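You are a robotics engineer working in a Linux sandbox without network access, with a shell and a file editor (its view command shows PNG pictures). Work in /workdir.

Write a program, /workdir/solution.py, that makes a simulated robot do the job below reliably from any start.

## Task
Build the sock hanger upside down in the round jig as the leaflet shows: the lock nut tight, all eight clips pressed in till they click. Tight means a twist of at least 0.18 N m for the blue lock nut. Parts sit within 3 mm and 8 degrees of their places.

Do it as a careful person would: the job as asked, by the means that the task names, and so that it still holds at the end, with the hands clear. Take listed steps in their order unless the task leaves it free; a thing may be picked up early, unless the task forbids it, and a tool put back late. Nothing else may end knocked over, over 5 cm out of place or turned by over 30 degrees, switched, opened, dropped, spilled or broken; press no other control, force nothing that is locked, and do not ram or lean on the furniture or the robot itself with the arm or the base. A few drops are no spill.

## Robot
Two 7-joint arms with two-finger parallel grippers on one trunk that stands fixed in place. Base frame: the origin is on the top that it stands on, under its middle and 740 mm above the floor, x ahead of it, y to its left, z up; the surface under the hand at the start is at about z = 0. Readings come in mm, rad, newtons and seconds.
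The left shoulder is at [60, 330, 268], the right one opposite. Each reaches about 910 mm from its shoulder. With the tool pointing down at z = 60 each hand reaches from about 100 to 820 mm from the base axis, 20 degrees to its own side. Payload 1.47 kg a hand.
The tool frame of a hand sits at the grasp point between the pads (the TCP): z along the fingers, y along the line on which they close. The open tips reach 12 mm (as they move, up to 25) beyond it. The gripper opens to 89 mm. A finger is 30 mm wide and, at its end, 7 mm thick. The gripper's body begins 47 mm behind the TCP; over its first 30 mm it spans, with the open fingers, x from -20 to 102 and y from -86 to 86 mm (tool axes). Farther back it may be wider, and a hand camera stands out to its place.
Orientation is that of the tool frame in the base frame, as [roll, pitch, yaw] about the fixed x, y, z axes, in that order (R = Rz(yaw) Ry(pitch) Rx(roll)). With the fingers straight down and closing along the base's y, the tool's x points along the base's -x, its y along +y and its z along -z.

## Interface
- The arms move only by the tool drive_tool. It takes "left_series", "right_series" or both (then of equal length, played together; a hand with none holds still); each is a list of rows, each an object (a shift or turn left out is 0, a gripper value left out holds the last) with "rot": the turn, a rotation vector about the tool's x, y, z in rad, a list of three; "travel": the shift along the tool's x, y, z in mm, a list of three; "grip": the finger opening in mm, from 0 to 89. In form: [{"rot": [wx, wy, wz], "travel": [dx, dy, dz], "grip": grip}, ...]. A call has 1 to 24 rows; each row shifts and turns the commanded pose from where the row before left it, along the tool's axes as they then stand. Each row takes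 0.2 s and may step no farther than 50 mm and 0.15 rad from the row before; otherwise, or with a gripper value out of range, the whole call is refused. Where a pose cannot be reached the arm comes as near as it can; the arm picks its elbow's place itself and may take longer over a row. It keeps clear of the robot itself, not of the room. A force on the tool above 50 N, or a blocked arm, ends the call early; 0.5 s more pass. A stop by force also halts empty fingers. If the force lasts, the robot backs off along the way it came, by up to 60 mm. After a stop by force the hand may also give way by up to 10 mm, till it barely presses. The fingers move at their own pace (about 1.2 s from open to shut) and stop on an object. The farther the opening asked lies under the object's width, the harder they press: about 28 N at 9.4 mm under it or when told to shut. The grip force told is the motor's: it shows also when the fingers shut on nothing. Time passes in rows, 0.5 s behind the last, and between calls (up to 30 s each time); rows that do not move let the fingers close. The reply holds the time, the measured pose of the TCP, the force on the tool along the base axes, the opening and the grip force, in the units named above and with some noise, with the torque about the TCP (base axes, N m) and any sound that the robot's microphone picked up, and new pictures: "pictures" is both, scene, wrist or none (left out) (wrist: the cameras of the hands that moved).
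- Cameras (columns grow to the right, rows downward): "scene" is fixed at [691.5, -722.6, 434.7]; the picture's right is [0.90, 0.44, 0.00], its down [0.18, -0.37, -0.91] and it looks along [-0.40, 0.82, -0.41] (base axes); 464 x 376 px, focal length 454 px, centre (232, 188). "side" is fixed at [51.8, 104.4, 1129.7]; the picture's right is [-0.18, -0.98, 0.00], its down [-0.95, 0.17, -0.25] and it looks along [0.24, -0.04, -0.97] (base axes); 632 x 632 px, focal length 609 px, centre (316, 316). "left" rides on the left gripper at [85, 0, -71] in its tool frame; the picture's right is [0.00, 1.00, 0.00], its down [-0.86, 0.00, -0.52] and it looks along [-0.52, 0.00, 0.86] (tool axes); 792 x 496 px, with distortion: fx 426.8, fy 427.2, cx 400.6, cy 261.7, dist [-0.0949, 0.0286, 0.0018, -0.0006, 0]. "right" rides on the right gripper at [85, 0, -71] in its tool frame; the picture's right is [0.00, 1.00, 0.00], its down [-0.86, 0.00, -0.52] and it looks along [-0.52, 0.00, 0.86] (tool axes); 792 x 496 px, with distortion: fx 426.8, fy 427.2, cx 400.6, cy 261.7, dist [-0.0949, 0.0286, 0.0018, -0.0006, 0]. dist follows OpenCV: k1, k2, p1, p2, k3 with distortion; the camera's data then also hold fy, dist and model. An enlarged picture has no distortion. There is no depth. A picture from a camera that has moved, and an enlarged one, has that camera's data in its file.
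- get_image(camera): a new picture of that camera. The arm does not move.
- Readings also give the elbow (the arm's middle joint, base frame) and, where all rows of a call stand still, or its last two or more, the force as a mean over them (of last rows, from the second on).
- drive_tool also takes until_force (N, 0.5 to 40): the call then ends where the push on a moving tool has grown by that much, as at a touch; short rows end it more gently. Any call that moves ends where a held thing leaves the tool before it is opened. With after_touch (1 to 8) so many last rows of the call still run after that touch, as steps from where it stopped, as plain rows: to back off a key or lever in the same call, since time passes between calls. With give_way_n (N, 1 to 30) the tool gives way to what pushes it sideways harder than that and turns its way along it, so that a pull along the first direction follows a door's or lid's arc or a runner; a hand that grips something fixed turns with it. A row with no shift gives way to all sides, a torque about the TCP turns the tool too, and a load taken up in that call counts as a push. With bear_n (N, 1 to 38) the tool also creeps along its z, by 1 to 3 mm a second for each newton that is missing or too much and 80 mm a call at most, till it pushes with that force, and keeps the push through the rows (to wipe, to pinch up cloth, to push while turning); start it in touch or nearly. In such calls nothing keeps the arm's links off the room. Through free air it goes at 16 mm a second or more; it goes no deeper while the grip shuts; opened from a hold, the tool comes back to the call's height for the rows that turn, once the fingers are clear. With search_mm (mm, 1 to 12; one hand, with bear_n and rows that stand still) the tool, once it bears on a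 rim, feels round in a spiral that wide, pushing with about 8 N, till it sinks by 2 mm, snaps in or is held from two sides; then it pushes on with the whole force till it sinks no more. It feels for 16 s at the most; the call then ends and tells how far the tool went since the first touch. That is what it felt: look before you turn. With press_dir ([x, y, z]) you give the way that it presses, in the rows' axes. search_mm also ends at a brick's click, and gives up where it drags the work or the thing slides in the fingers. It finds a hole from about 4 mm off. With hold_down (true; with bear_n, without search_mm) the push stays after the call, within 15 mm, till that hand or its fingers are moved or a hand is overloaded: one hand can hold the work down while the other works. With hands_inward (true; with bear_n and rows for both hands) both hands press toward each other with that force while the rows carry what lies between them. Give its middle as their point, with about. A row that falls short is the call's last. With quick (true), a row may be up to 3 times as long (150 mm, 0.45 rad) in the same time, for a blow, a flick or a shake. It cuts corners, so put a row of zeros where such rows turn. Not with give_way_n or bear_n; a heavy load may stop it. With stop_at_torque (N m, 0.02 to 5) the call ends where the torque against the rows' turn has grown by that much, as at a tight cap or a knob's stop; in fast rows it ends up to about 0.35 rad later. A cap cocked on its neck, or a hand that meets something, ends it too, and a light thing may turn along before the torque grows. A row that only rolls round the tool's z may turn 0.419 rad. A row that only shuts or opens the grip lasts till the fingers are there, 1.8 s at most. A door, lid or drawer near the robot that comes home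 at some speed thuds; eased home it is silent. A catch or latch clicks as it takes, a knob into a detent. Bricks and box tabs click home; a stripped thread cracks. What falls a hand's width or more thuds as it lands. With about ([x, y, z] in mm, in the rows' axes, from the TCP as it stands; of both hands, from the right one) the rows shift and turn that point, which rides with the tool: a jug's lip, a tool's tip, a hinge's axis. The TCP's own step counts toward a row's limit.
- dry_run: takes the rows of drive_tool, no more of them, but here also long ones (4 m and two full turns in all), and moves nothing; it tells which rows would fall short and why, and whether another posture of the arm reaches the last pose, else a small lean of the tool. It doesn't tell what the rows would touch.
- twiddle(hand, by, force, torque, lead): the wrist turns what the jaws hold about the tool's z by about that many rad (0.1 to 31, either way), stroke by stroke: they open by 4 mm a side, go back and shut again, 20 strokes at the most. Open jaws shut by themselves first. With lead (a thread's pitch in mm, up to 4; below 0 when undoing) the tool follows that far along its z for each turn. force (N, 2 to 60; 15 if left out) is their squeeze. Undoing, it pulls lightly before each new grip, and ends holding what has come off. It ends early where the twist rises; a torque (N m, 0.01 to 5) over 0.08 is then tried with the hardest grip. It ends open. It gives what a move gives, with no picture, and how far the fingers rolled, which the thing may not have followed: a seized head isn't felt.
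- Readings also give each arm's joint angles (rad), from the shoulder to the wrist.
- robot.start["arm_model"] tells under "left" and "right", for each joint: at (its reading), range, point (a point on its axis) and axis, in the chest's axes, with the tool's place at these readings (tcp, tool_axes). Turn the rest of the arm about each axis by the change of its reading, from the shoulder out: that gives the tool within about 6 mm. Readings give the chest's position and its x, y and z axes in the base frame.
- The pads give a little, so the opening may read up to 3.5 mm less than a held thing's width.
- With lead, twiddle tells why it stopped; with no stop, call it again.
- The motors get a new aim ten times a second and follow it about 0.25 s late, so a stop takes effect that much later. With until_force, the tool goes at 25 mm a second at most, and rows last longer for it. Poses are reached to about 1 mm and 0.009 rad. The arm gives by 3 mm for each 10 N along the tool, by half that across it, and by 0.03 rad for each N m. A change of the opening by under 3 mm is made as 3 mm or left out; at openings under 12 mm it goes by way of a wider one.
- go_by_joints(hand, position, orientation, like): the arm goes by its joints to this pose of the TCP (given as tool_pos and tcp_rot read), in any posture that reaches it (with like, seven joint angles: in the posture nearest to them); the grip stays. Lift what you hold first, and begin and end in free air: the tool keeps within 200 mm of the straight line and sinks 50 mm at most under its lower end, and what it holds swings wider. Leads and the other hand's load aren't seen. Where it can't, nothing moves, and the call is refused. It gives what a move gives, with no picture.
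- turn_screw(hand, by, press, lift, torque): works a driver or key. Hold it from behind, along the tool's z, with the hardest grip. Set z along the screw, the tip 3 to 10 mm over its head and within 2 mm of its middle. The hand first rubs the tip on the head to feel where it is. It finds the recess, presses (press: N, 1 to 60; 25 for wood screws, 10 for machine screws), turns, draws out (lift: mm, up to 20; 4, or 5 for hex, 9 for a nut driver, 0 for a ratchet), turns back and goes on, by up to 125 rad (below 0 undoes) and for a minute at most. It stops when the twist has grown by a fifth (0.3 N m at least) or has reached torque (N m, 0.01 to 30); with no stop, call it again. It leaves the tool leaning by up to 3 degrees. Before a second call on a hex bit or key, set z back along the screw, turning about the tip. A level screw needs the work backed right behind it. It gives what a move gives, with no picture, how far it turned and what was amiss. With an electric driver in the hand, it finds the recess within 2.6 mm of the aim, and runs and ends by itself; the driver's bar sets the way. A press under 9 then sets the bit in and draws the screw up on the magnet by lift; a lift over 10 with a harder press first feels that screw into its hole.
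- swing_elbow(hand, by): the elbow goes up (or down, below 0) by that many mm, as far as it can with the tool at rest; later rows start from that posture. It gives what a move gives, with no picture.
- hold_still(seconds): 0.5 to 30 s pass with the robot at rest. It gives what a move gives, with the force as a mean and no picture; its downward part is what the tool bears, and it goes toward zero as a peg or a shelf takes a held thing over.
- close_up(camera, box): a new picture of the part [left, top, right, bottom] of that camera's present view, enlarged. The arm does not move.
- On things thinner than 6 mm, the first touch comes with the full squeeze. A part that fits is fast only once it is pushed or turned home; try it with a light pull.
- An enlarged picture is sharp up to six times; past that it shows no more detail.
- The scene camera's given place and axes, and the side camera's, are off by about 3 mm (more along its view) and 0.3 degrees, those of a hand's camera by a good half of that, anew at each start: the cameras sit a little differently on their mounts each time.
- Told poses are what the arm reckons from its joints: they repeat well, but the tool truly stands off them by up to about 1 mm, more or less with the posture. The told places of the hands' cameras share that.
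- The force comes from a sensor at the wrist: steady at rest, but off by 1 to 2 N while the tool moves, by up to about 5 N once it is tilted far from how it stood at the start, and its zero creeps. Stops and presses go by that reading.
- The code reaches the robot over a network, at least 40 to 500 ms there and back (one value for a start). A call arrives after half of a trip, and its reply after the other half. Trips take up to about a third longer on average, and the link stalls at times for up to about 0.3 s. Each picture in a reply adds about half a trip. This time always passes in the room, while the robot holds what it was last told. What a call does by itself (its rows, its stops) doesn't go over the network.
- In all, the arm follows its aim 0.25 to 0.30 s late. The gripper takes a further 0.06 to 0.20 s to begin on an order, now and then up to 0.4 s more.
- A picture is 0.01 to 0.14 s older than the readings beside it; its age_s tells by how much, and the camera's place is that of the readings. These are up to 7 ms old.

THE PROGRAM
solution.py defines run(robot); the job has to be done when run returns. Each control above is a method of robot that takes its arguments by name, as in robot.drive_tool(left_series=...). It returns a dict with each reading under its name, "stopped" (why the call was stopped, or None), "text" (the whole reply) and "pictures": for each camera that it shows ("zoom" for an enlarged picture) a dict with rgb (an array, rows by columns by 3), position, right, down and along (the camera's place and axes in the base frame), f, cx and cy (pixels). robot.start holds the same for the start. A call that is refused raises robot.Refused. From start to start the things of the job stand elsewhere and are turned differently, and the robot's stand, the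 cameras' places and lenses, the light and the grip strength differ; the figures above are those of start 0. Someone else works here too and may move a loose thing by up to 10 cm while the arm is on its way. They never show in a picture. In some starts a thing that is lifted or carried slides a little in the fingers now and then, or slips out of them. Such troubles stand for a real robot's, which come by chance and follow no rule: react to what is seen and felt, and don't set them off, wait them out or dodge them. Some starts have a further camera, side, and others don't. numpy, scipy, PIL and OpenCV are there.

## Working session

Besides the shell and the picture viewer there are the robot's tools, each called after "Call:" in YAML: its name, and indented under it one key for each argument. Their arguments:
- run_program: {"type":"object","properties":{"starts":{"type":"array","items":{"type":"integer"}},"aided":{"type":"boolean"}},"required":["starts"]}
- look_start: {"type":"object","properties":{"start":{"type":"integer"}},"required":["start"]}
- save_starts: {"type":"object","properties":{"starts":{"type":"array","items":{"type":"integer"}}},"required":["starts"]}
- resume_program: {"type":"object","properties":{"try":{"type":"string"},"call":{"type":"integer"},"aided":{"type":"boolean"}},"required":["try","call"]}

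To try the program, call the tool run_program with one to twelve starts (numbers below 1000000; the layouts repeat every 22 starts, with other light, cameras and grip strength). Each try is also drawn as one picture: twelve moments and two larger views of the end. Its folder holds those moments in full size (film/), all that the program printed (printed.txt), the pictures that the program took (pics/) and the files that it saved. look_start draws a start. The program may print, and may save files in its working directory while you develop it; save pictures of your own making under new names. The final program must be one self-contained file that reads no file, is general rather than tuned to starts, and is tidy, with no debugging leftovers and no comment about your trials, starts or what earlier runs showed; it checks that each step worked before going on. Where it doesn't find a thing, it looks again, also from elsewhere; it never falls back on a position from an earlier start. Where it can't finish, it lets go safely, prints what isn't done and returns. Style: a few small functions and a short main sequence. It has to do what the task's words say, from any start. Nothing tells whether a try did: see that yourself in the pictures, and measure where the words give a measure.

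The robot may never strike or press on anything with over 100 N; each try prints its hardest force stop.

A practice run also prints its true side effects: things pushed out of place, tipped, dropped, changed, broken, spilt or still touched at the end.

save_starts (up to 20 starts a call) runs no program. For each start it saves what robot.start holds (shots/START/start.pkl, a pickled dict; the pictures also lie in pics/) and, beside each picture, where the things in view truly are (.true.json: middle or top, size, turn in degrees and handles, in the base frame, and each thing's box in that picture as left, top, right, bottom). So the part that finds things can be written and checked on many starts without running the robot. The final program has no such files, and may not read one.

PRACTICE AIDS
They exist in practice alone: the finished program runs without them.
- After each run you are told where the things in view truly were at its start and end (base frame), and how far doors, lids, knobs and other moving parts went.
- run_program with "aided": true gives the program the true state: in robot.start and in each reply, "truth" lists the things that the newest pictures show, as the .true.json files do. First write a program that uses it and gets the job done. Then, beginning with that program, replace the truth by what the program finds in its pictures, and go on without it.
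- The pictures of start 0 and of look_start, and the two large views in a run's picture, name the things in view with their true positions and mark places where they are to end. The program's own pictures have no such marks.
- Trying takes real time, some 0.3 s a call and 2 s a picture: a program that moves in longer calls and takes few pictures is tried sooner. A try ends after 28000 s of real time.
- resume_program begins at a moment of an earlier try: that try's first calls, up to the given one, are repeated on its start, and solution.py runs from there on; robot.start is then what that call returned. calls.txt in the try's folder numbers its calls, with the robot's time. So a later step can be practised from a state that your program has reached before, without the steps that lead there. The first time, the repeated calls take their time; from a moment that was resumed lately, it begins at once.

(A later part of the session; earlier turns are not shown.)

```bash
cd /workdir; cat dev/p4_hand.py dev/p5_kinds.py
```

```text
# ---------------------------------------------------------------- the hands

def rows_along(way):
    steps = [inv(a) @ b for a, b in zip(way, way[1:])]
    return [{"travel": step[:3, 3].tolist(), "rot": turn_of(step).tolist()} for step in steps]


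def gap_round(tool, opening, cloud):
    """How near the gripper comes to some points, up to 12 mm."""
    boxes, points = gripper_boxes(opening), apply(inv(tool), cloud)
    points = points[(abs(points - (0, 0, -135)) < (115, 105, 175)).all(1)][:, None]
    return np.maximum(boxes[:, 0] - points, points - boxes[:, 1]).max(2).min(initial=12)


class Hand:
    """An arm with its gripper and camera; jig is the jig's pose as this arm measures it. What it drops goes into lost."""

    def __init__(self, robot, side, lost):
        self.robot, self.side, self.lost, self.state = robot, side, lost, robot.start
        self.sign = 1 if side == "left" else -1
        self.shoulder = np.array(robot.start["arm_model"][side]["point"][0]) * (1, 1, 0)
        self.gains, self.camera_error = white_balance(robot.start["pictures"][side]), np.zeros(6)
        self.mount = inv(self.pose) @ View(robot.start["pictures"][side]).told
        self.berth = tool_down((330, 450 * self.sign, 280), 0)
        self.aim, self.jig, self.load, self.heard, self.tall = self.pose, None, None, "", np.zeros((0, 3))

    def read(self, name):
        return np.array(self.state[f"{self.side}_{name}"], float)

    @property
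    def pose(self):
        return pose_of(self.read("tool_pos"), Rotation.from_euler("xyz", self.read("tcp_rot")).as_rotvec())

    @property
    def width(self):
        return float(self.read("gripper_width"))

    def call(self, control, **arguments):
        self.state = getattr(self.robot, control)(**arguments)
        self.heard += "".join(line for line in self.state["text"].splitlines() if line.startswith("heard"))
        if self.load and (self.width < 3 or "left the tool" in (self.state["stopped"] or "")):
            kind, self.load = self.load.kind, None
            self.lost.append((kind, self.pose[:3, 3]))
            raise Trouble(f"the {kind.name} slipped out of the fingers")
        return self.state

    def drive(self, rows, **options):
        for first in range(0, len(rows), 24):
            reply = self.call("drive_tool", **{self.side + "_series": rows[first:first + 24]}, **options)
            if reply["stopped"]:
                break
        return reply

    def bear(self, force, **options):
        """Pushes straight down with a force."""
        return self.drive([{}] * 6, bear_n=force, press_dir=(-self.pose[2, :3]).tolist(), **options)

    def ease(self):
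        """Takes the push off, so that the tool doesn't spring when the fingers open."""
        for _ in range(2):
            self.bear(1, give_way_n=1)

    def grip(self, opening):
        self.drive([{"grip": float(opening)}])

    def wrist(self, pose):
        """From the foot of the arm to its wrist, at a tool pose."""
        return apply(pose, (0, 0, -WRIST_LENGTH)) - self.shoulder

    def twist(self, pose):
        """How far the last joint is from the middle of its range, at a tool pose."""
        return wrap(heading_of(pose) - bearing(self.wrist(pose)))

    def way(self, start, goal, step, curved=False):
        """Poses on a straight line, or on a curve round the shoulder with the wrist turning through its middle."""
        here, there = start[:3, 3] - self.shoulder, goal[:3, 3] - self.shoulder
        roll, bend = wrap(heading_of(goal) - heading_of(start)), 0
        if curved:
            joint, bend = self.sign * self.read("joint angles")[6], wrap(bearing(there) - bearing(here))
            swing = wrap(bearing(self.wrist(goal)) - bearing(self.wrist(start)))
            roll = self.twist(goal) - joint - wrap(self.twist(start) - joint) + swing
        lean = turn_of(inv(level((0, 0, 0), roll) @ start) @ goal)
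        there = apply(level((0, 0, 0), -bend), there)
        length = norm(there - here) + abs(bend) * max(norm(here[:2]), norm(there[:2]))
        way = []
        for t in np.linspace(0, 1, int(np.ceil(max(length / step, (abs(roll) + norm(lean)) / 0.145, 1))) + 1):
            way.append(level((0, 0, 0), roll * t) @ start @ pose_of(turn=lean * t))
            way[-1][:3, 3] = self.shoulder + apply(level((0, 0, 0), bend * t), here + (there - here) * t)
        return way

    def move(self, goal, step=30, curved=False, **options):
        """Moves to a goal, taking out half of what the last move missed by; tells why it was stopped, if it was."""
        start, miss = self.pose, inv(self.aim) @ self.pose
        if norm(miss[:3, 3]) < 1.5 and norm(turn_of(miss)) < 0.015:
            start = self.aim @ pose_of(miss[:3, 3] / 2, turn_of(miss) / 2)
        stopped = self.drive(rows_along(self.way(start, goal, step, curved)), **options)["stopped"]
        self.aim = self.pose if stopped else goal
        return stopped

    def height_over(self, clear, goal):
        """The height of the TCP at which gripper and load stay above clear on the way to a goal."""
        outline = gripper_corners(self.width)
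        if self.load:
            outline = np.vstack([outline, apply(self.load.held, self.load.kind.shape.vertices)])
        return clear - min((outline @ pose[2, :3]).min() for pose in self.way(self.pose, goal, 100, curved=True))

    def route(self, goal, clear):
        """The poses over the hand and over a goal between which it stays above the height clear and off the tall points."""
        for height in self.height_over(clear, goal) + np.arange(0, 161, 40):
            ends = [raised(pose, max(height - pose[2, 3], 0)) for pose in (self.pose, goal)]
            if all(gap_round(pose, self.width, self.tall) > 10 for pose in self.way(*ends, 40, curved=True)):
                break
        return ends

    def travel(self, goal, clear):
        """Rises, swings over and comes down at a goal; tells whether it got there."""
        lifted, above = self.route(goal, clear)
        stopped = lifted[2, 3] > self.pose[2, 3] + 3 and self.move(lifted)
        stopped = stopped or self.move(above, step=40, curved=True)
        if not stopped and alike(self.pose, above) and above[2, 3] > goal[2, 3]:
            stopped = self.move(goal, step=25)
        if stopped:
            raise Trouble(f"the {self.side} hand was stopped: {stopped}")
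        return alike(self.pose, goal)

    def reaches(self, goal, clear):
        """Asks the robot whether it could travel to a goal with its fingers as they are."""
        lifted, above = self.route(goal, clear)
        swing = self.way(lifted, above, 40, curved=True)
        rows = rows_along([self.pose] + swing[:-1][::len(swing) // 16 + 1] + [above, goal])
        return "every row is in reach" in self.robot.dry_run(**{self.side + "_series": rows})["text"]

    def look(self):
        picture = self.drive([{}], pictures="wrist")["pictures"][self.side]
        view = View(picture, self.camera_error, self.gains)
        view.covers = [(finger_shape(self.width), self.pose)]
        return view

    def viewpoint(self, point, distance, heading):
        """The upright tool pose whose camera looks at a point from a distance."""
        tool = tool_down((0, 0, 0), heading)
        camera = tool @ self.mount
        return shifted(tool, point - camera[:3, 3] - distance * camera[:3, 2])

    def park(self):
        self.travel(self.berth, 255)

    def straighten(self, limit):
        """Puts the elbow back over the arm's own plane if it has swung off by more than a limit; tells whether it had."""
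        if abs(self.read("joint angles")[2]) < limit:
            return False
        self.park()
        like = [-self.sign * bearing(self.wrist(self.berth)), -0.65, 0, 2.4, 0, 1.35, self.sign * self.twist(self.berth)]
        self.call("go_by_joints", hand=self.side, position=self.berth[:3, 3].tolist(), like=[float(angle) for angle in like],
                  orientation=Rotation.from_matrix(self.berth[:3, :3]).as_euler("xyz").tolist())
        return True


# ---------------------------------------------------------------- the parts and how to take them

@dataclass(eq=False)
class Grasp:
    """A way to take a part; tool is the tool's pose in the part's frame. The part may measure up to slack less than width."""
    tool: np.ndarray
    width: float
    opening: float
    cost: float
    slack: float = 4.2


@dataclass(eq=False)
class Kind:
    """A kind of part and the side of the hand that fits it.

    It waits at the height rest in its holder, if it has one, and looks like waiting there. It goes in from entry
    above its seat, and is in once it stands less than proud above it. tumbled lists (stance, grasps) for the
    other ways in which it can lie.
    """
    name: str
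    count: int
    side: str
    colour: str
    shape: Shape
    entry: float
    proud: float
    grasps: list
    tumbled: list
    rest: float = 0.0
    holder: Shape = None
    waiting: Shape = None

    def __post_init__(self):
        self.waiting = self.waiting or self.shape
        self.stances = [np.eye(4)] + [stance for stance, _ in self.tumbled]


@dataclass(eq=False)
class Part:
    """A part and its pose; a stray one has been in the hand and doesn't lie where it first waited."""
    kind: Kind
    pose: np.ndarray
    stray: bool = False

    @property
    def middle(self):
        return apply(self.pose, self.kind.shape.middle)

    @property
    def upright(self):
        return tilt_of(self.pose) < 0.7

    @property
    def grasps(self):
        ways = [(np.eye(4), self.kind.grasps)] + self.kind.tumbled
        return [grasp for stance, grasps in ways if tilt_of(self.pose @ inv(stance)) < 0.9 for grasp in grasps]


@dataclass(eq=False)
class Load:
    """A part in the fingers; held is its pose in the tool frame."""
    kind: Kind
    grasp: Grasp
    held: np.ndarray


def grasp_of(point, heading, width, play, lean=0.0, cost=0.0, stance=np.eye(4)):
    """The grasp over a point whose lowest finger corner stays at the height of that point."""
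    rise = 15 * abs(np.sin(lean))
    tool = backed(raised(tool_down(point, heading, lean), rise), tip_reach(width))
    return Grasp(inv(stance) @ tool, width, width + 2 * play, cost + rise / 2)


def corner_grasp(point, heading, width, lean, cost, stance=np.eye(4)):
    """The grasp whose lowest finger corners lie on both sides of a point."""
    ahead = 15 * np.cos(lean) * np.clip(lean / 0.5, -1, 1) * unit(heading)
    return grasp_of(point + ahead, heading, width, 5.5, lean, cost, stance)


def pinches(part):
    """Makeshift grasps of a part as it lies, from any side. It may turn as they shut; they only fetch it out of a corner."""
    points, grasps = apply(part.pose, part.kind.shape.cloud), []
    for centre, heading, lean in product(apply(part.pose, part.kind.shape.centres[[0, 1, -1]]), np.arange(20) * np.pi / 10,
                                         np.radians((0, -16, -24, -32, -36, 16, 32, 44, 54))):
        tool = corner_grasp(np.array((*centre[:2], points[:, 2].min() + 1.5)), heading, 0, lean, 0).tool
        x, y, z = apply(inv(tool), points).T
        across = y[(abs(x) < 16) & (z < tip_reach(0) + 1)]
        if len(across) > 10 and np.ptp(across) < 70:
            width = np.ptp(across)
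            tool = tool @ pose_of((0, across.min() + width / 2, tip_reach(0) - tip_reach(width)))
            grasps.append(Grasp(inv(part.pose) @ tool, width, width + 11, 3 + width / 4 + 7 * abs(np.sin(lean)), width - 5))
    return grasps


def tumbled(shape, angles, contact, width, floor, headings=BOTH_WAYS, leans=(0, 16, -16, -28, 40, 50, 57)):
    """A stance, given by Euler angles in degrees, and its grasps with a finger corner under the contact point."""
    stance = pose_of(turn=Rotation.from_euler("zyx", angles, degrees=True).as_rotvec())
    stance[2, 3] = -apply(stance, shape.vertices)[:, 2].min()
    point = apply(stance, contact) * (1, 1, 0)
    return stance, [corner_grasp(point + (0, 0, floor + extra), heading, width, lean, extra, stance)
                    for heading, lean, extra in product(headings, np.radians(leans), (0, 2.5))]


def arm_kind(colour):
    shape, end, places = ARMS[colour], arm_length(colour), (53, 42, 62) if colour == "teal" else (27, 21, 35)
    by_bar = [grasp_of((x, 0, 1.3), heading, 8, 5, lean, cost=0.3 * (x != places[0]) + 0.5 * (heading == 0))
              for x, heading, lean in product(places, BOTH_WAYS, np.radians([0, 8, -8, 16, -16, 24, -24, -31, 32]))]
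    ways = [tumbled(shape, (0, 0, roll), (end, 0, 7.5), width, floor, leans=(0, 16, -16, -28, 30, 45))
            for roll, width, floor in ((90, 15, 11), (-90, 15, 11), (180, 17.6, 9))]
    return Kind(colour + " arm", 4, "left", colour, shape, 7, 2.5, by_bar, ways)


ARM_KINDS = {colour: arm_kind(colour) for colour in ARMS}
HOOKS = Kind("hook", 1, "right", "pale", HOOK, 53, 8,
             [grasp_of((0, 0, 14.5), heading, 10.8, 9) for heading in BOTH_WAYS],
             [tumbled(HOOK, (yaw, 79, 0), (0, 0, 26), 10.8, 7) for yaw in (90, -90)], JIG_TOP, STAND_BLOCK, STAND)
HUBS = Kind("hub", 1, "right", "pale", HUB, 34, 4,
            [grasp_of((0, 0, 1.3), heading, 58.8, 7, lean) for heading in TWELFTHS for lean in np.radians([0, 12, 24])],
            [tumbled(HUB, (0, 180, 0), (0, 0, 5), 58.8, 2, TWELFTHS), tumbled(HUB, (0, 90, 0), (0, 0, 5), 58.8, 20)])
NUTS = Kind("lock nut", 1, "left", "blue", NUT, 17, 12.5,
            [grasp_of((0, 0, 6), heading, 29, 8, lean) for heading in TWELFTHS for lean in np.radians([0, 12, 24])],
            [tumbled(NUT, (0, 180, 0), (0, 0, 2), 54.6, 8, TWELFTHS), tumbled(NUT, (0, 127, 0), (0, 0, 2), 54.6, 12, TWELFTHS)])
CLIPS = Kind("clip", 8, "right", "yellow", CLIP, 10, 7,
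             [grasp_of((0, 0, 13), heading, 11.8 + abs(np.sin(heading)), 6, lean, cost=0.5 * abs(np.sin(heading)))
              for heading in QUARTERS for lean in np.radians([0, 8, -8, 16, -16, 24, -24, 30])],
             [tumbled(CLIP, (yaw, 90, 0), (0, 0, 25), 11.8, 1.8) for yaw in (0, 90, 180, 270)], TRAY_TOP, TRAY_CELL)
KINDS = (HOOKS, HUBS, *ARM_KINDS.values(), NUTS, CLIPS)
```

```bash
cd /workdir; cat dev/p6_bench.py
```

```text
# ---------------------------------------------------------------- finding the jig

def find_jig(hand):
    """The jig's rough pose, from the first picture that shows it well."""
    for y in (None, 0, 200, -100):
        if y is not None:
            hand.travel(tool_down((450, y * hand.sign, 330), 0), 300)
        pose, score = spot_jig(hand.look())
        if score > 0.7:
            return pose
    raise Trouble("the jig was not found")


def calibrate(hand, jig, clear):
    """Looks at the jig from all sides, and fits its pose together with the camera's mounting error."""
    views, azimuth = [], bearing(jig[:3, 3] - hand.shoulder)
    for twist, aside, distance in ((-2.1, -60, 200), (-1.0, 60, 260), (0, -60, 260), (1.0, 60, 190), (2.1, 0, 220)):
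        point = apply(jig, (0, 0, JIG_TOP)) + aside * unit(azimuth + twist + np.pi / 2)
        hand.travel(hand.viewpoint(point, distance, azimuth + twist), clear)
        views.append(hand.look())
    guesses = [[fit([view], JIG, jig @ level((0, 0, 0), yaw), reach=8) for view in views] for yaw in (0, np.pi / 2)]
    fits = max(guesses, key=lambda fits: sum(score for _, score in fits))
    if min(score for _, score in fits) < 0.6:
        raise Trouble("the jig could not be measured")
    matches = [match(view, JIG, pose, (), 1.5) for view, (pose, _) in zip(views, fits)]

    def jig_at(values):
        return level(fits[0][0][:3, 3] * (1, 1, 0) + values[:3], yaw_of(fits[0][0]) + values[3])

    def errors(values):
        mounting = pose_of(values[4:7], values[7:])
        gaps = [misfit(view, jig_at(values), m, view.told @ mounting) for view, m in zip(views, matches)]
        return np.r_[softened(np.concatenate(gaps), 0.3), values[2], values[4:7] / 5, values[7:] * 60]
    values = least_squares(errors, np.zeros(10), x_scale=[1, 1, 1, 0.01, 1, 1, 1, 0.01, 0.01, 0.01]).x
    hand.jig, hand.camera_error = jig_at(values), values[4:]


# ---------------------------------------------------------------- what is where

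def of_kind(parts, *kinds):
    return [part for part in parts if part.kind in kinds]


class Bench:
    """What is known of the room: loose parts in the base frame, built ones in the jig's frame.

    lost lists (kind, point) for the parts that have to be sought anew. Since the last part was fitted, those in
    vacant have turned out not to be there, and the tool poses in failed have not worked.
    """

    def __init__(self, robot):
        self.loose, self.built, self.lost, self.vacant, self.failed = [], [], [], [], []
        self.hands = {side: Hand(robot, side, self.lost) for side in ("left", "right")}
        self.fixtures = [(COLUMN, level(place)) for place in [(15, 0, 0)] + [h.shoulder for h in self.hands.values()]]
        self.hand, self.jig, self.locked = None, None, False

    @property
    def clear(self):
        """A height above everything on the table."""
        tops = [apply(part.pose, part.kind.shape.vertices)[:, 2].max() for part in self.loose + self.built]
        return max(tops + [98]) + 15

    def use(self, side):
        """Hands the work over to one hand and takes the other out of its way."""
        hand = self.hands[side]
        if hand is not self.hand:
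            self.hands["left" if side == "right" else "right"].park()
            self.hand = hand
        hand.straighten(1.1)
        if hand.jig is None:
            self.orient(hand)
        return hand

    def orient(self, hand):
        """A hand's first look round: at the jig, at the leaflet behind it and at the parts that it is to fit."""
        calibrate(hand, find_jig(hand) if self.jig is None else self.jig, self.clear)
        if self.jig is None:
            self.jig = hand.jig
            hand.travel(hand.viewpoint(self.jig[:3, 3] + (230, 0, 60), 430, -2.9 * hand.sign), self.clear)
            leaflet = spot_leaflet(hand.look(), self.jig)
            if leaflet is not None:
                self.fixtures.append((LEAFLET, leaflet))
                for each in self.hands.values():
                    each.tall = apply(leaflet, LEAFLET.cloud[::5])
        self.survey([kind for kind in KINDS if kind.side == hand.side])

    def go(self, goal):
        """Takes the hand to a goal; where the arm falls short, once more from its straight posture."""
        if not self.hand.travel(goal, self.clear):
            self.hand.straighten(0)
            if not self.hand.travel(goal, self.clear):
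                self.failed.append(goal)
                raise Trouble(f"the {self.hand.side} hand fell short")

    def things(self, without=None):
        """Everything that is known to stand in the room, as (shape, pose), the jig first."""
        return ([(JIG, self.hand.jig)] + self.fixtures
                + [(part.kind.holder, part.pose) for part in self.loose if part.kind.holder and not part.stray]
                + [(part.kind.shape, part.pose) for part in self.loose if part is not without]
                + [(part.kind.shape, self.hand.jig @ part.pose) for part in self.built if part is not without])

    def cloud(self, without=None):
        return np.vstack([apply(pose, shape.cloud) for shape, pose in self.things(without)])

    def missing(self, kind):
        return kind.count - len(of_kind(self.built + self.loose, kind))

    def unseat(self, part):
        """Notes that a part that was built in has to be sought anew."""
        self.built.remove(part)
        self.lost.append((part.kind, apply(self.jig, part.middle)))

    def survey(self, kinds):
        """Looks over the hand's side of the table, from several places if need be, for waiting parts of these kinds."""
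        hand, scores = self.hand, {}
        centre, kept = hand.jig[:3, 3], [part for part in self.loose if part.kind not in kinds or part.stray]

        def on_table(point):
            return 40 < point[0] < 720 and abs(point[1]) < 760 and norm((point - centre)[:2]) > 110

        for x, y, heading in ((490, 260, 0), (300, 420, 1.3), (330, 130, -1.2), (520, 120, 0.3), (420, 480, 0.4)):
            hand.travel(tool_down((x, centre[1] + y * hand.sign, 320), heading * hand.sign), 230)
            view = hand.look()
            view.covers += [(JIG, hand.jig)] + [thing for thing in self.fixtures if thing[0] in (COLUMN, LEAFLET)]
            for kind in kinds:
                scores.update((Part(kind, pose), score) for pose, score in spot(view, kind.waiting, kind.colour, kind.rest, on_table))
            self.loose = list(kept)
            for part in sorted(scores, key=scores.get, reverse=True):
                twin = any(norm(part.middle - other.middle) < 16 for other in of_kind(self.loose + self.vacant, part.kind))
                if not twin and self.missing(part.kind) > 0:
                    self.loose.append(part)
            if not any(self.missing(kind) for kind in kinds):
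                break

    def views_round(self, point, distance=260):
        """Pictures of a point from up to four sides."""
        hand, cloud, views = self.hand, self.cloud(), []
        azimuth = bearing(point - hand.shoulder)
        easier = unit(azimuth) * np.sign(450 - norm(point - hand.shoulder))
        hand.grip(89)
        for twist in sorted((-2.1, -0.7, 0.7, 2.1), reverse=bool(hand.twist(hand.pose) > 0)):
            poses = (hand.viewpoint(point + more * easier, distance + more * 0.7, azimuth + twist) for more in (0, 45, 90, 135, 180))
            pose = next((pose for pose in poses if strain(hand, pose, 89, cloud) < 5 and hand.reaches(pose, self.clear)), None)
            if pose is not None:
                hand.travel(pose, self.clear)
                views.append(hand.look())
        return views

    def search(self, kind, point):
        """Looks round a point for a part that may lie in any way; tells whether it found one."""
        views = self.views_round(np.array([*point[:2], 45]))
        pose, score = spot_fallen(views, kind.shape, kind.colour, kind.stances, point, self.things()) if views[1:] else (None, 0)
        if score > 0.45:
            self.loose.append(Part(kind, pose, stray=True))
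        return score > 0.45

    def scour(self, kind, centre, radius):
        """Searches place after place within a radius of a centre, the nearest first; tells whether it found a part."""
        places = [centre, self.jig[:3, 3], *lattice((150, 340, 530), range(-570, 571, 190), [0]).reshape(-1, 3)]
        for distance, point in sorted(((norm((point - centre)[:2]), point) for point in places), key=lambda place: place[0]):
            if distance < radius:
                self.use(kind.side if point[1] * self.hands[kind.side].sign > -200 else "left" if point[1] > 0 else "right")
                if self.search(kind, point):
                    return True
        return False

    def recover(self):
        """Seeks the lost parts round where they last were."""
        while self.lost:
            self.scour(*self.lost.pop(), 260)

    def find(self, kind):
        """Makes sure that a loose part of a kind is known."""
        if not of_kind(self.loose, kind):
            self.survey([kind])
        if not of_kind(self.loose, kind) and not self.scour(kind, self.hands[kind.side].shoulder + (300, 0, 0), np.inf):
            raise Trouble(f"no {kind.name} was found")

    def inspect(self, part, view):
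        """Measures a waiting part from close by; False if it isn't where it was."""
        kind, middle = part.kind, level(part.middle)
        covers = [thing for thing in self.things(part) if thing[0] is not kind.holder]
        turns = {CLIPS: np.arange(-3, 5) * np.pi / 8, HOOKS: [0]}.get(kind, BOTH_WAYS)
        fits = [fit([view], kind.waiting, middle @ level((0, 0, 0), turn) @ inv(middle) @ part.pose, covers=covers) for turn in turns]
        pose, score = max(fits, key=lambda f: f[1] - 0.02 * abs(wrap(yaw_of(f[0]) - yaw_of(part.pose))))
        if score > 0.5:
            part.pose = level((*pose[:2, 3], kind.rest), yaw_of(pose))
        return score > 0.5

    def measure(self, views, parts, load=(), slack=SEATED):
        """Updates the poses of some built parts from pictures; tells the jig's pose in them and the parts' scores."""
        jig, score = fit(views, JIG, self.hand.jig, (1, 1, 0.3, 0.0005, 0.0005, 0.01), self.things()[1:] + list(load), reach=2)
        jig, scores = jig if score > 0.6 else self.hand.jig, []
        for part in parts:
            shape = HOOK_HEAD if part.kind is HOOKS else part.kind.shape
            pose, score = fit(views, shape, jig @ part.pose, slack, self.things(part)[1:] + list(load), reach=3)
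            if score > 0.45:
                part.pose = inv(jig) @ pose
            scores.append(score)
        return jig, scores


# ---------------------------------------------------------------- planning

def strain(hand, tool, opening, cloud):
    """How awkward a tool pose is: infinite where it is out of reach or the gripper would touch something."""
    twist, wrist = abs(hand.twist(tool)), hand.wrist(tool)
    tips = apply(tool, [(0, side * (opening / 2 + 3.5), tip_reach(opening)) for side in (1, -1)]) - hand.shoulder
    unfolded = min(np.hypot(norm(wrist[:2]) - 76, wrist[2] - 268) - 141, norm(wrist[:2]) - 170, norm(tips[:, :2], axis=1).min() - 92)
    if twist > 2.75 or unfolded < 0 or lean_of(tool) > 1.16 or apply(tool, gripper_corners(opening))[:, 2].min() < 0.7:
        return np.inf
    gap = gap_round(tool, opening, cloud)
    return np.inf if gap < 0.9 else 4 / gap + 4 * max(twist - 2.2, 0) + 10 * max(lean_of(tool) - 0.6, 0) + max(3 - unfolded / 6, 0)


def set_downs(kind, grasp, held):
    """(cost, tool pose over the origin) for letting a part go on the table; best where it settles nearest to upright."""
    options, corners = [], gripper_corners(grasp.width + 5)
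    for axis, angle in product(np.eye(3)[:2], np.radians(range(-64, 65, 4))):
        tool = tool_down((0, 0, 0), 0) @ pose_of(turn=axis * angle)
        points = apply(tool @ held, kind.shape.vertices)
        tool = raised(tool, -min(points[:, 2].min(), apply(tool, corners)[:, 2].min() - 0.8))
        topple, settled = min((tilt_of(tool @ held @ inv(stance)), tilt_of(stance)) for stance in kind.stances)
        height = apply(tool @ held, kind.shape.middle)[2]
        options.append((24 * settled * (not kind.holder) + 12 * topple + (0.25 if axis[1] else 0.7) * height + abs(angle), tool))
    return sorted(options, key=lambda option: option[0])


def plan(bench, part, seats=()):
    """The easiest grasp that takes a part, with the easiest of the seats that it can then go to: (grasp, seat) or None."""
    hand, cloud, plans = bench.hand, bench.cloud(part), []
    for grasp in part.grasps + ([] if len(seats) else pinches(part)):
        tool = part.pose @ grasp.tool
        cost = grasp.cost + strain(hand, tool, grasp.opening, cloud) + 6 * sum(alike(tool, failed) for failed in bench.failed)
        if cost == np.inf or any(strain(hand, raised(backed(tool, 50), up), grasp.width + 30, cloud) == np.inf for up in (0, 30)):
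            continue
        if len(seats):
            ends = [(strain(hand, hand.jig @ seat @ grasp.tool, grasp.width + 6, cloud), seat) for seat in seats]
        else:
            ends = [(4 * more, None) for more, _ in set_downs(part.kind, grasp, inv(grasp.tool))[:1]]
        ends = sorted((end for end in ends if end[0] < np.inf), key=lambda end: end[0])
        if ends:
            plans.append((cost + ends[0][0], grasp, [seat for _, seat in ends[:3]]))
    for _, grasp, ends in sorted(plans, key=lambda plan: plan[0])[:30]:
        if abs(hand.width - grasp.opening) > 3:
            hand.grip(grasp.opening)
        for seat in ends if hand.reaches(part.pose @ grasp.tool, bench.clear) else ():
            if seat is None or hand.reaches(hand.jig @ seat @ grasp.tool, bench.clear):
                return grasp, seat
    return plan(bench, part, seats) if plans and hand.straighten(0.25) else None


# ---------------------------------------------------------------- taking and putting

FIRM, SLID = (3, 0.5, 0.05, 0.002, 0.002, 0.05), (3, 0.5, 3, 0.01, 0.1, 0.05)


def approach(bench, part, seats, choice):
    """Brings the open fingers before a part, and plans again as long as a close look shows it elsewhere."""
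    hand = bench.hand
    for _ in range(3):
        planned = part.pose @ choice[0].tool
        hand.grip(max(choice[0].opening, 45))
        bench.go(backed(planned, 50))
        if not part.stray and not bench.inspect(part, hand.look()):
            bench.vacant.append(part)
            bench.survey([kind for kind in KINDS if kind.side == hand.side and of_kind(bench.loose, kind)])
            raise Trouble(f"the {part.kind.name} was not where it had been")
        if alike(planned, part.pose @ choice[0].tool):
            return choice
        choice = plan(bench, part, seats)
        if choice is None:
            break
    raise Trouble(f"the {part.kind.name} could not be approached")


def take(bench, part, seats, choice):
    """Picks up a part as planned; tells the seat that it can go to."""
    hand, (grasp, seat) = bench.hand, approach(bench, part, seats, choice)
    goal = part.pose @ grasp.tool
    hand.grip(grasp.opening)
    hand.move(backed(goal, 28), step=10)
    arrived = not hand.move(goal, step=4, until_force=4) and norm((hand.pose - goal)[:3, 3]) < 2.5
    bench.loose.remove(part)
    if arrived:
        hand.grip(0)
    if not arrived or not -1.8 < grasp.width - hand.width < grasp.slack:
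        bench.failed.append(goal)
        hand.grip(grasp.opening)
        hand.move(backed(goal, 50), step=10)
        if part.stray:
            bench.lost.append((part.kind, part.middle))
        else:
            bench.loose.append(part)
        raise Trouble(f"the fingers did not get the {part.kind.name}")
    bench.fixtures += [(part.kind.holder, part.pose)] if part.kind.holder and not part.stray else []
    hand.load = Load(part.kind, grasp, inv(grasp.tool))
    lift(hand, part)
    return seat


def lift(hand, part):
    """Lifts a part out of what it stands in, or draws it out from under the jig's rim."""
    corners = apply(part.pose, part.kind.shape.vertices) - hand.jig[:3, 3]
    under = JIG_RADIUS + 8 - norm(corners[:, :2], axis=1).min()
    if under < 0 or corners[:, 2].max() > 44:
        hand.move(raised(hand.pose, max(18, part.kind.entry + 9)), step=6)
    else:
        hand.move(raised(hand.pose, 18 if lean_of(hand.pose) < 0.6 else 4), step=6)
        hand.move(shifted(hand.pose, 1.2 * under * unit(bearing(part.middle - hand.jig[:3, 3]))), step=8)


def lay_down(bench):
    """Lays the held part down in the open, on the side of the hand that fits it."""
    hand, load, cloud = bench.hand, bench.hand.load, bench.cloud()
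    spots = lattice(range(200, 601, 40), range(-560, 561, 40), [0]).reshape(-1, 3)
    room = KDTree(cloud[:, :2]).query(spots[:, :2])[0]
    home = hand.jig[:3, 3] + (0, 300 * bench.hands[load.kind.side].sign, 0)
    order = np.argsort(norm(spots - home, axis=1) + norm(spots - hand.shoulder, axis=1).clip(600) - 6 * room.clip(max=load.kind.shape.radius + 60))
    for (_, tool), spot, twist in product(set_downs(load.kind, load.grasp, load.held), spots[order[:5]], (0, 0.8, -0.8, 1.6, -1.6, 2.4, -2.4)):
        middle = apply(tool @ load.held, load.kind.shape.middle) * (1, 1, 0)
        goal = level(spot, bearing(spot - hand.shoulder) + twist) @ shifted(tool, -middle)
        if strain(hand, goal, load.grasp.width + 5, cloud) < 7 and hand.reaches(goal, bench.clear):
            bench.go(raised(goal, 20))
            hand.move(goal, step=3, until_force=3)
            bench.lost.append((load.kind, spot))
            return let_go(hand)
    raise Trouble(f"there is no room to lay the {load.kind.name} down")


def let_go(hand):
    """Opens the fingers and draws them back."""
    grasp, hand.load = hand.load.grasp, None
    hand.grip(grasp.width + 6)
    if abs(hand.pose[2, 1]) > 0.5:
        hand.move(shifted(hand.pose, -25 * hand.pose[:3, 2] * (1, 1, -0.1)), step=4)
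    hand.move(backed(hand.pose, 45), step=10)
    hand.grip(max(45, grasp.opening))


def restage(bench, part):
    """Lays a part that can't go straight to a seat down anew, by either hand."""
    for side in sorted(bench.hands, key=lambda side: side != part.kind.side):
        bench.use(side)
        choice = plan(bench, part)
        if choice:
            take(bench, part, (), choice)
            return lay_down(bench)
    bench.loose.remove(part)
    bench.lost.append((part.kind, part.middle))
    raise Trouble(f"the {part.kind.name} lies where it can't be taken")


def fetch(bench, kind, seats):
    """Picks up a part of a kind and tells which of the seats it can go to.

    Strays come first, from the top, and then those that stand awkwardly near the arm's foot.
    """
    bench.find(kind)
    hand, parts = bench.use(kind.side), of_kind(bench.loose, kind)
    strays = sorted((part for part in parts if part.stray), key=lambda part: -part.middle[2])
    parts = strays[:1] or sorted(parts, key=lambda part: norm(part.middle - hand.shoulder))
    in_the_way = any(other.stray and other.middle[2] > JIG_TOP for other in bench.loose if other not in parts)
    for part in parts:
        choice = not in_the_way and (part.upright or kind.holder) and plan(bench, part, seats)
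        if choice:
            return take(bench, part, seats, choice)
    restage(bench, parts[0])
    raise Trouble(f"the {kind.name} could not go straight to a seat")


def measure_load(hand, view):
    """Updates the held part's pose in the tool from a picture, in case it has slid."""
    load, axes = hand.load, level((0, 0, 0), heading_of(hand.pose))
    believed, tips = hand.pose @ load.held, hand.pose @ pose_of((0, 0, 18))
    flips = [level((0, 0, 0), yaw) for yaw in BOTH_WAYS[:1 + (load.kind is HOOKS)]]
    trials = [(believed, FIRM, 0.2), (believed, SLID, 0)]
    trials += [(raised(tips @ pose_of(turn=(0, pitch, 0)) @ inv(tips) @ believed, -sink), SLID, -0.15)
               for pitch, sink in ((0, 6), (0.17, 2), (-0.17, 2))]
    best, most = believed, 0.45
    for (guess, slack, bonus), flip in product(trials, flips):
        if most < 1 + bonus:
            pose, score = fit([view], load.kind.shape, guess @ flip, slack, reach=4, axes=axes)
            best, most = (pose @ flip, score + bonus) if score + bonus > most else (best, most)
    load.held = inv(hand.pose) @ best


def line_up(bench, seat_of, guides):
    """Measures the held part and its seat from just over it, and sets it before the entry; tells the seat."""
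    hand, load, view = bench.hand, bench.hand.load, bench.hand.look()
    measure_load(hand, view)
    jig, _ = bench.measure([view], guides, [(load.kind.shape, hand.pose @ load.held)])
    seat = jig @ seat_of()
    for height in (7, 4.5, 2):
        hand.move(raised(seat, load.kind.entry + height) @ inv(load.held), step=5)
    return seat


def insert(bench, seat_of, guides=()):
    """Carries the held part over and lowers it into its seat; where it lands on an edge, looks again and feels round.

    seat_of gives the seat in the jig's frame; it may depend on the built parts named as guides.
    """
    hand, load = bench.hand, bench.hand.load
    hover = raised(hand.jig @ seat_of(), load.kind.entry + 12)
    bench.go(hover @ inv(load.held))
    for attempt in range(3):
        seat = line_up(bench, seat_of, guides)
        hand.move(raised(seat, -5) @ inv(load.held), step=2.5, until_force=4)
        if attempt and (hand.pose @ load.held - seat)[2, 3] > load.kind.proud:
            hand.bear(8, search_mm=5)
            hand.ease()
        log("height", (hand.pose @ load.held - seat)[2, 3])
        if -3.5 < (hand.pose @ load.held - seat)[2, 3] < load.kind.proud:
            return
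        hand.move(raised(hand.pose, 6), step=3)
        hand.move(hover @ inv(load.held), step=6)
    raise Trouble(f"the {load.kind.name} does not go in")


def release(bench, seat, fast=False):
    """Lets go of the held part on its seat and checks that it sits there, unless it is known to be fast."""
    hand, part = bench.hand, Part(bench.hand.load.kind, seat)
    let_go(hand)
    bench.built.append(part)
    score, = bench.measure([hand.look()], [part])[1]
    if not fast and not (score > 0.45 and sits(part, seat, 4)):
        part.pose = seat
        score, = bench.measure(bench.views_round(apply(hand.jig, part.middle), 200), [part])[1]
        if not (score > 0.4 and sits(part, seat, 4)):
            bench.unseat(part)
            raise Trouble(f"the {part.kind.name} does not sit right")
    bench.vacant, bench.failed = [], []


def sits(part, seat, within):
    turn = wrap(yaw_of(part.pose) - yaw_of(seat), 2 * np.pi / part.kind.shape.folds)
    return norm(part.middle - apply(seat, part.kind.shape.middle)) < within and abs(turn) < np.radians(7)
```

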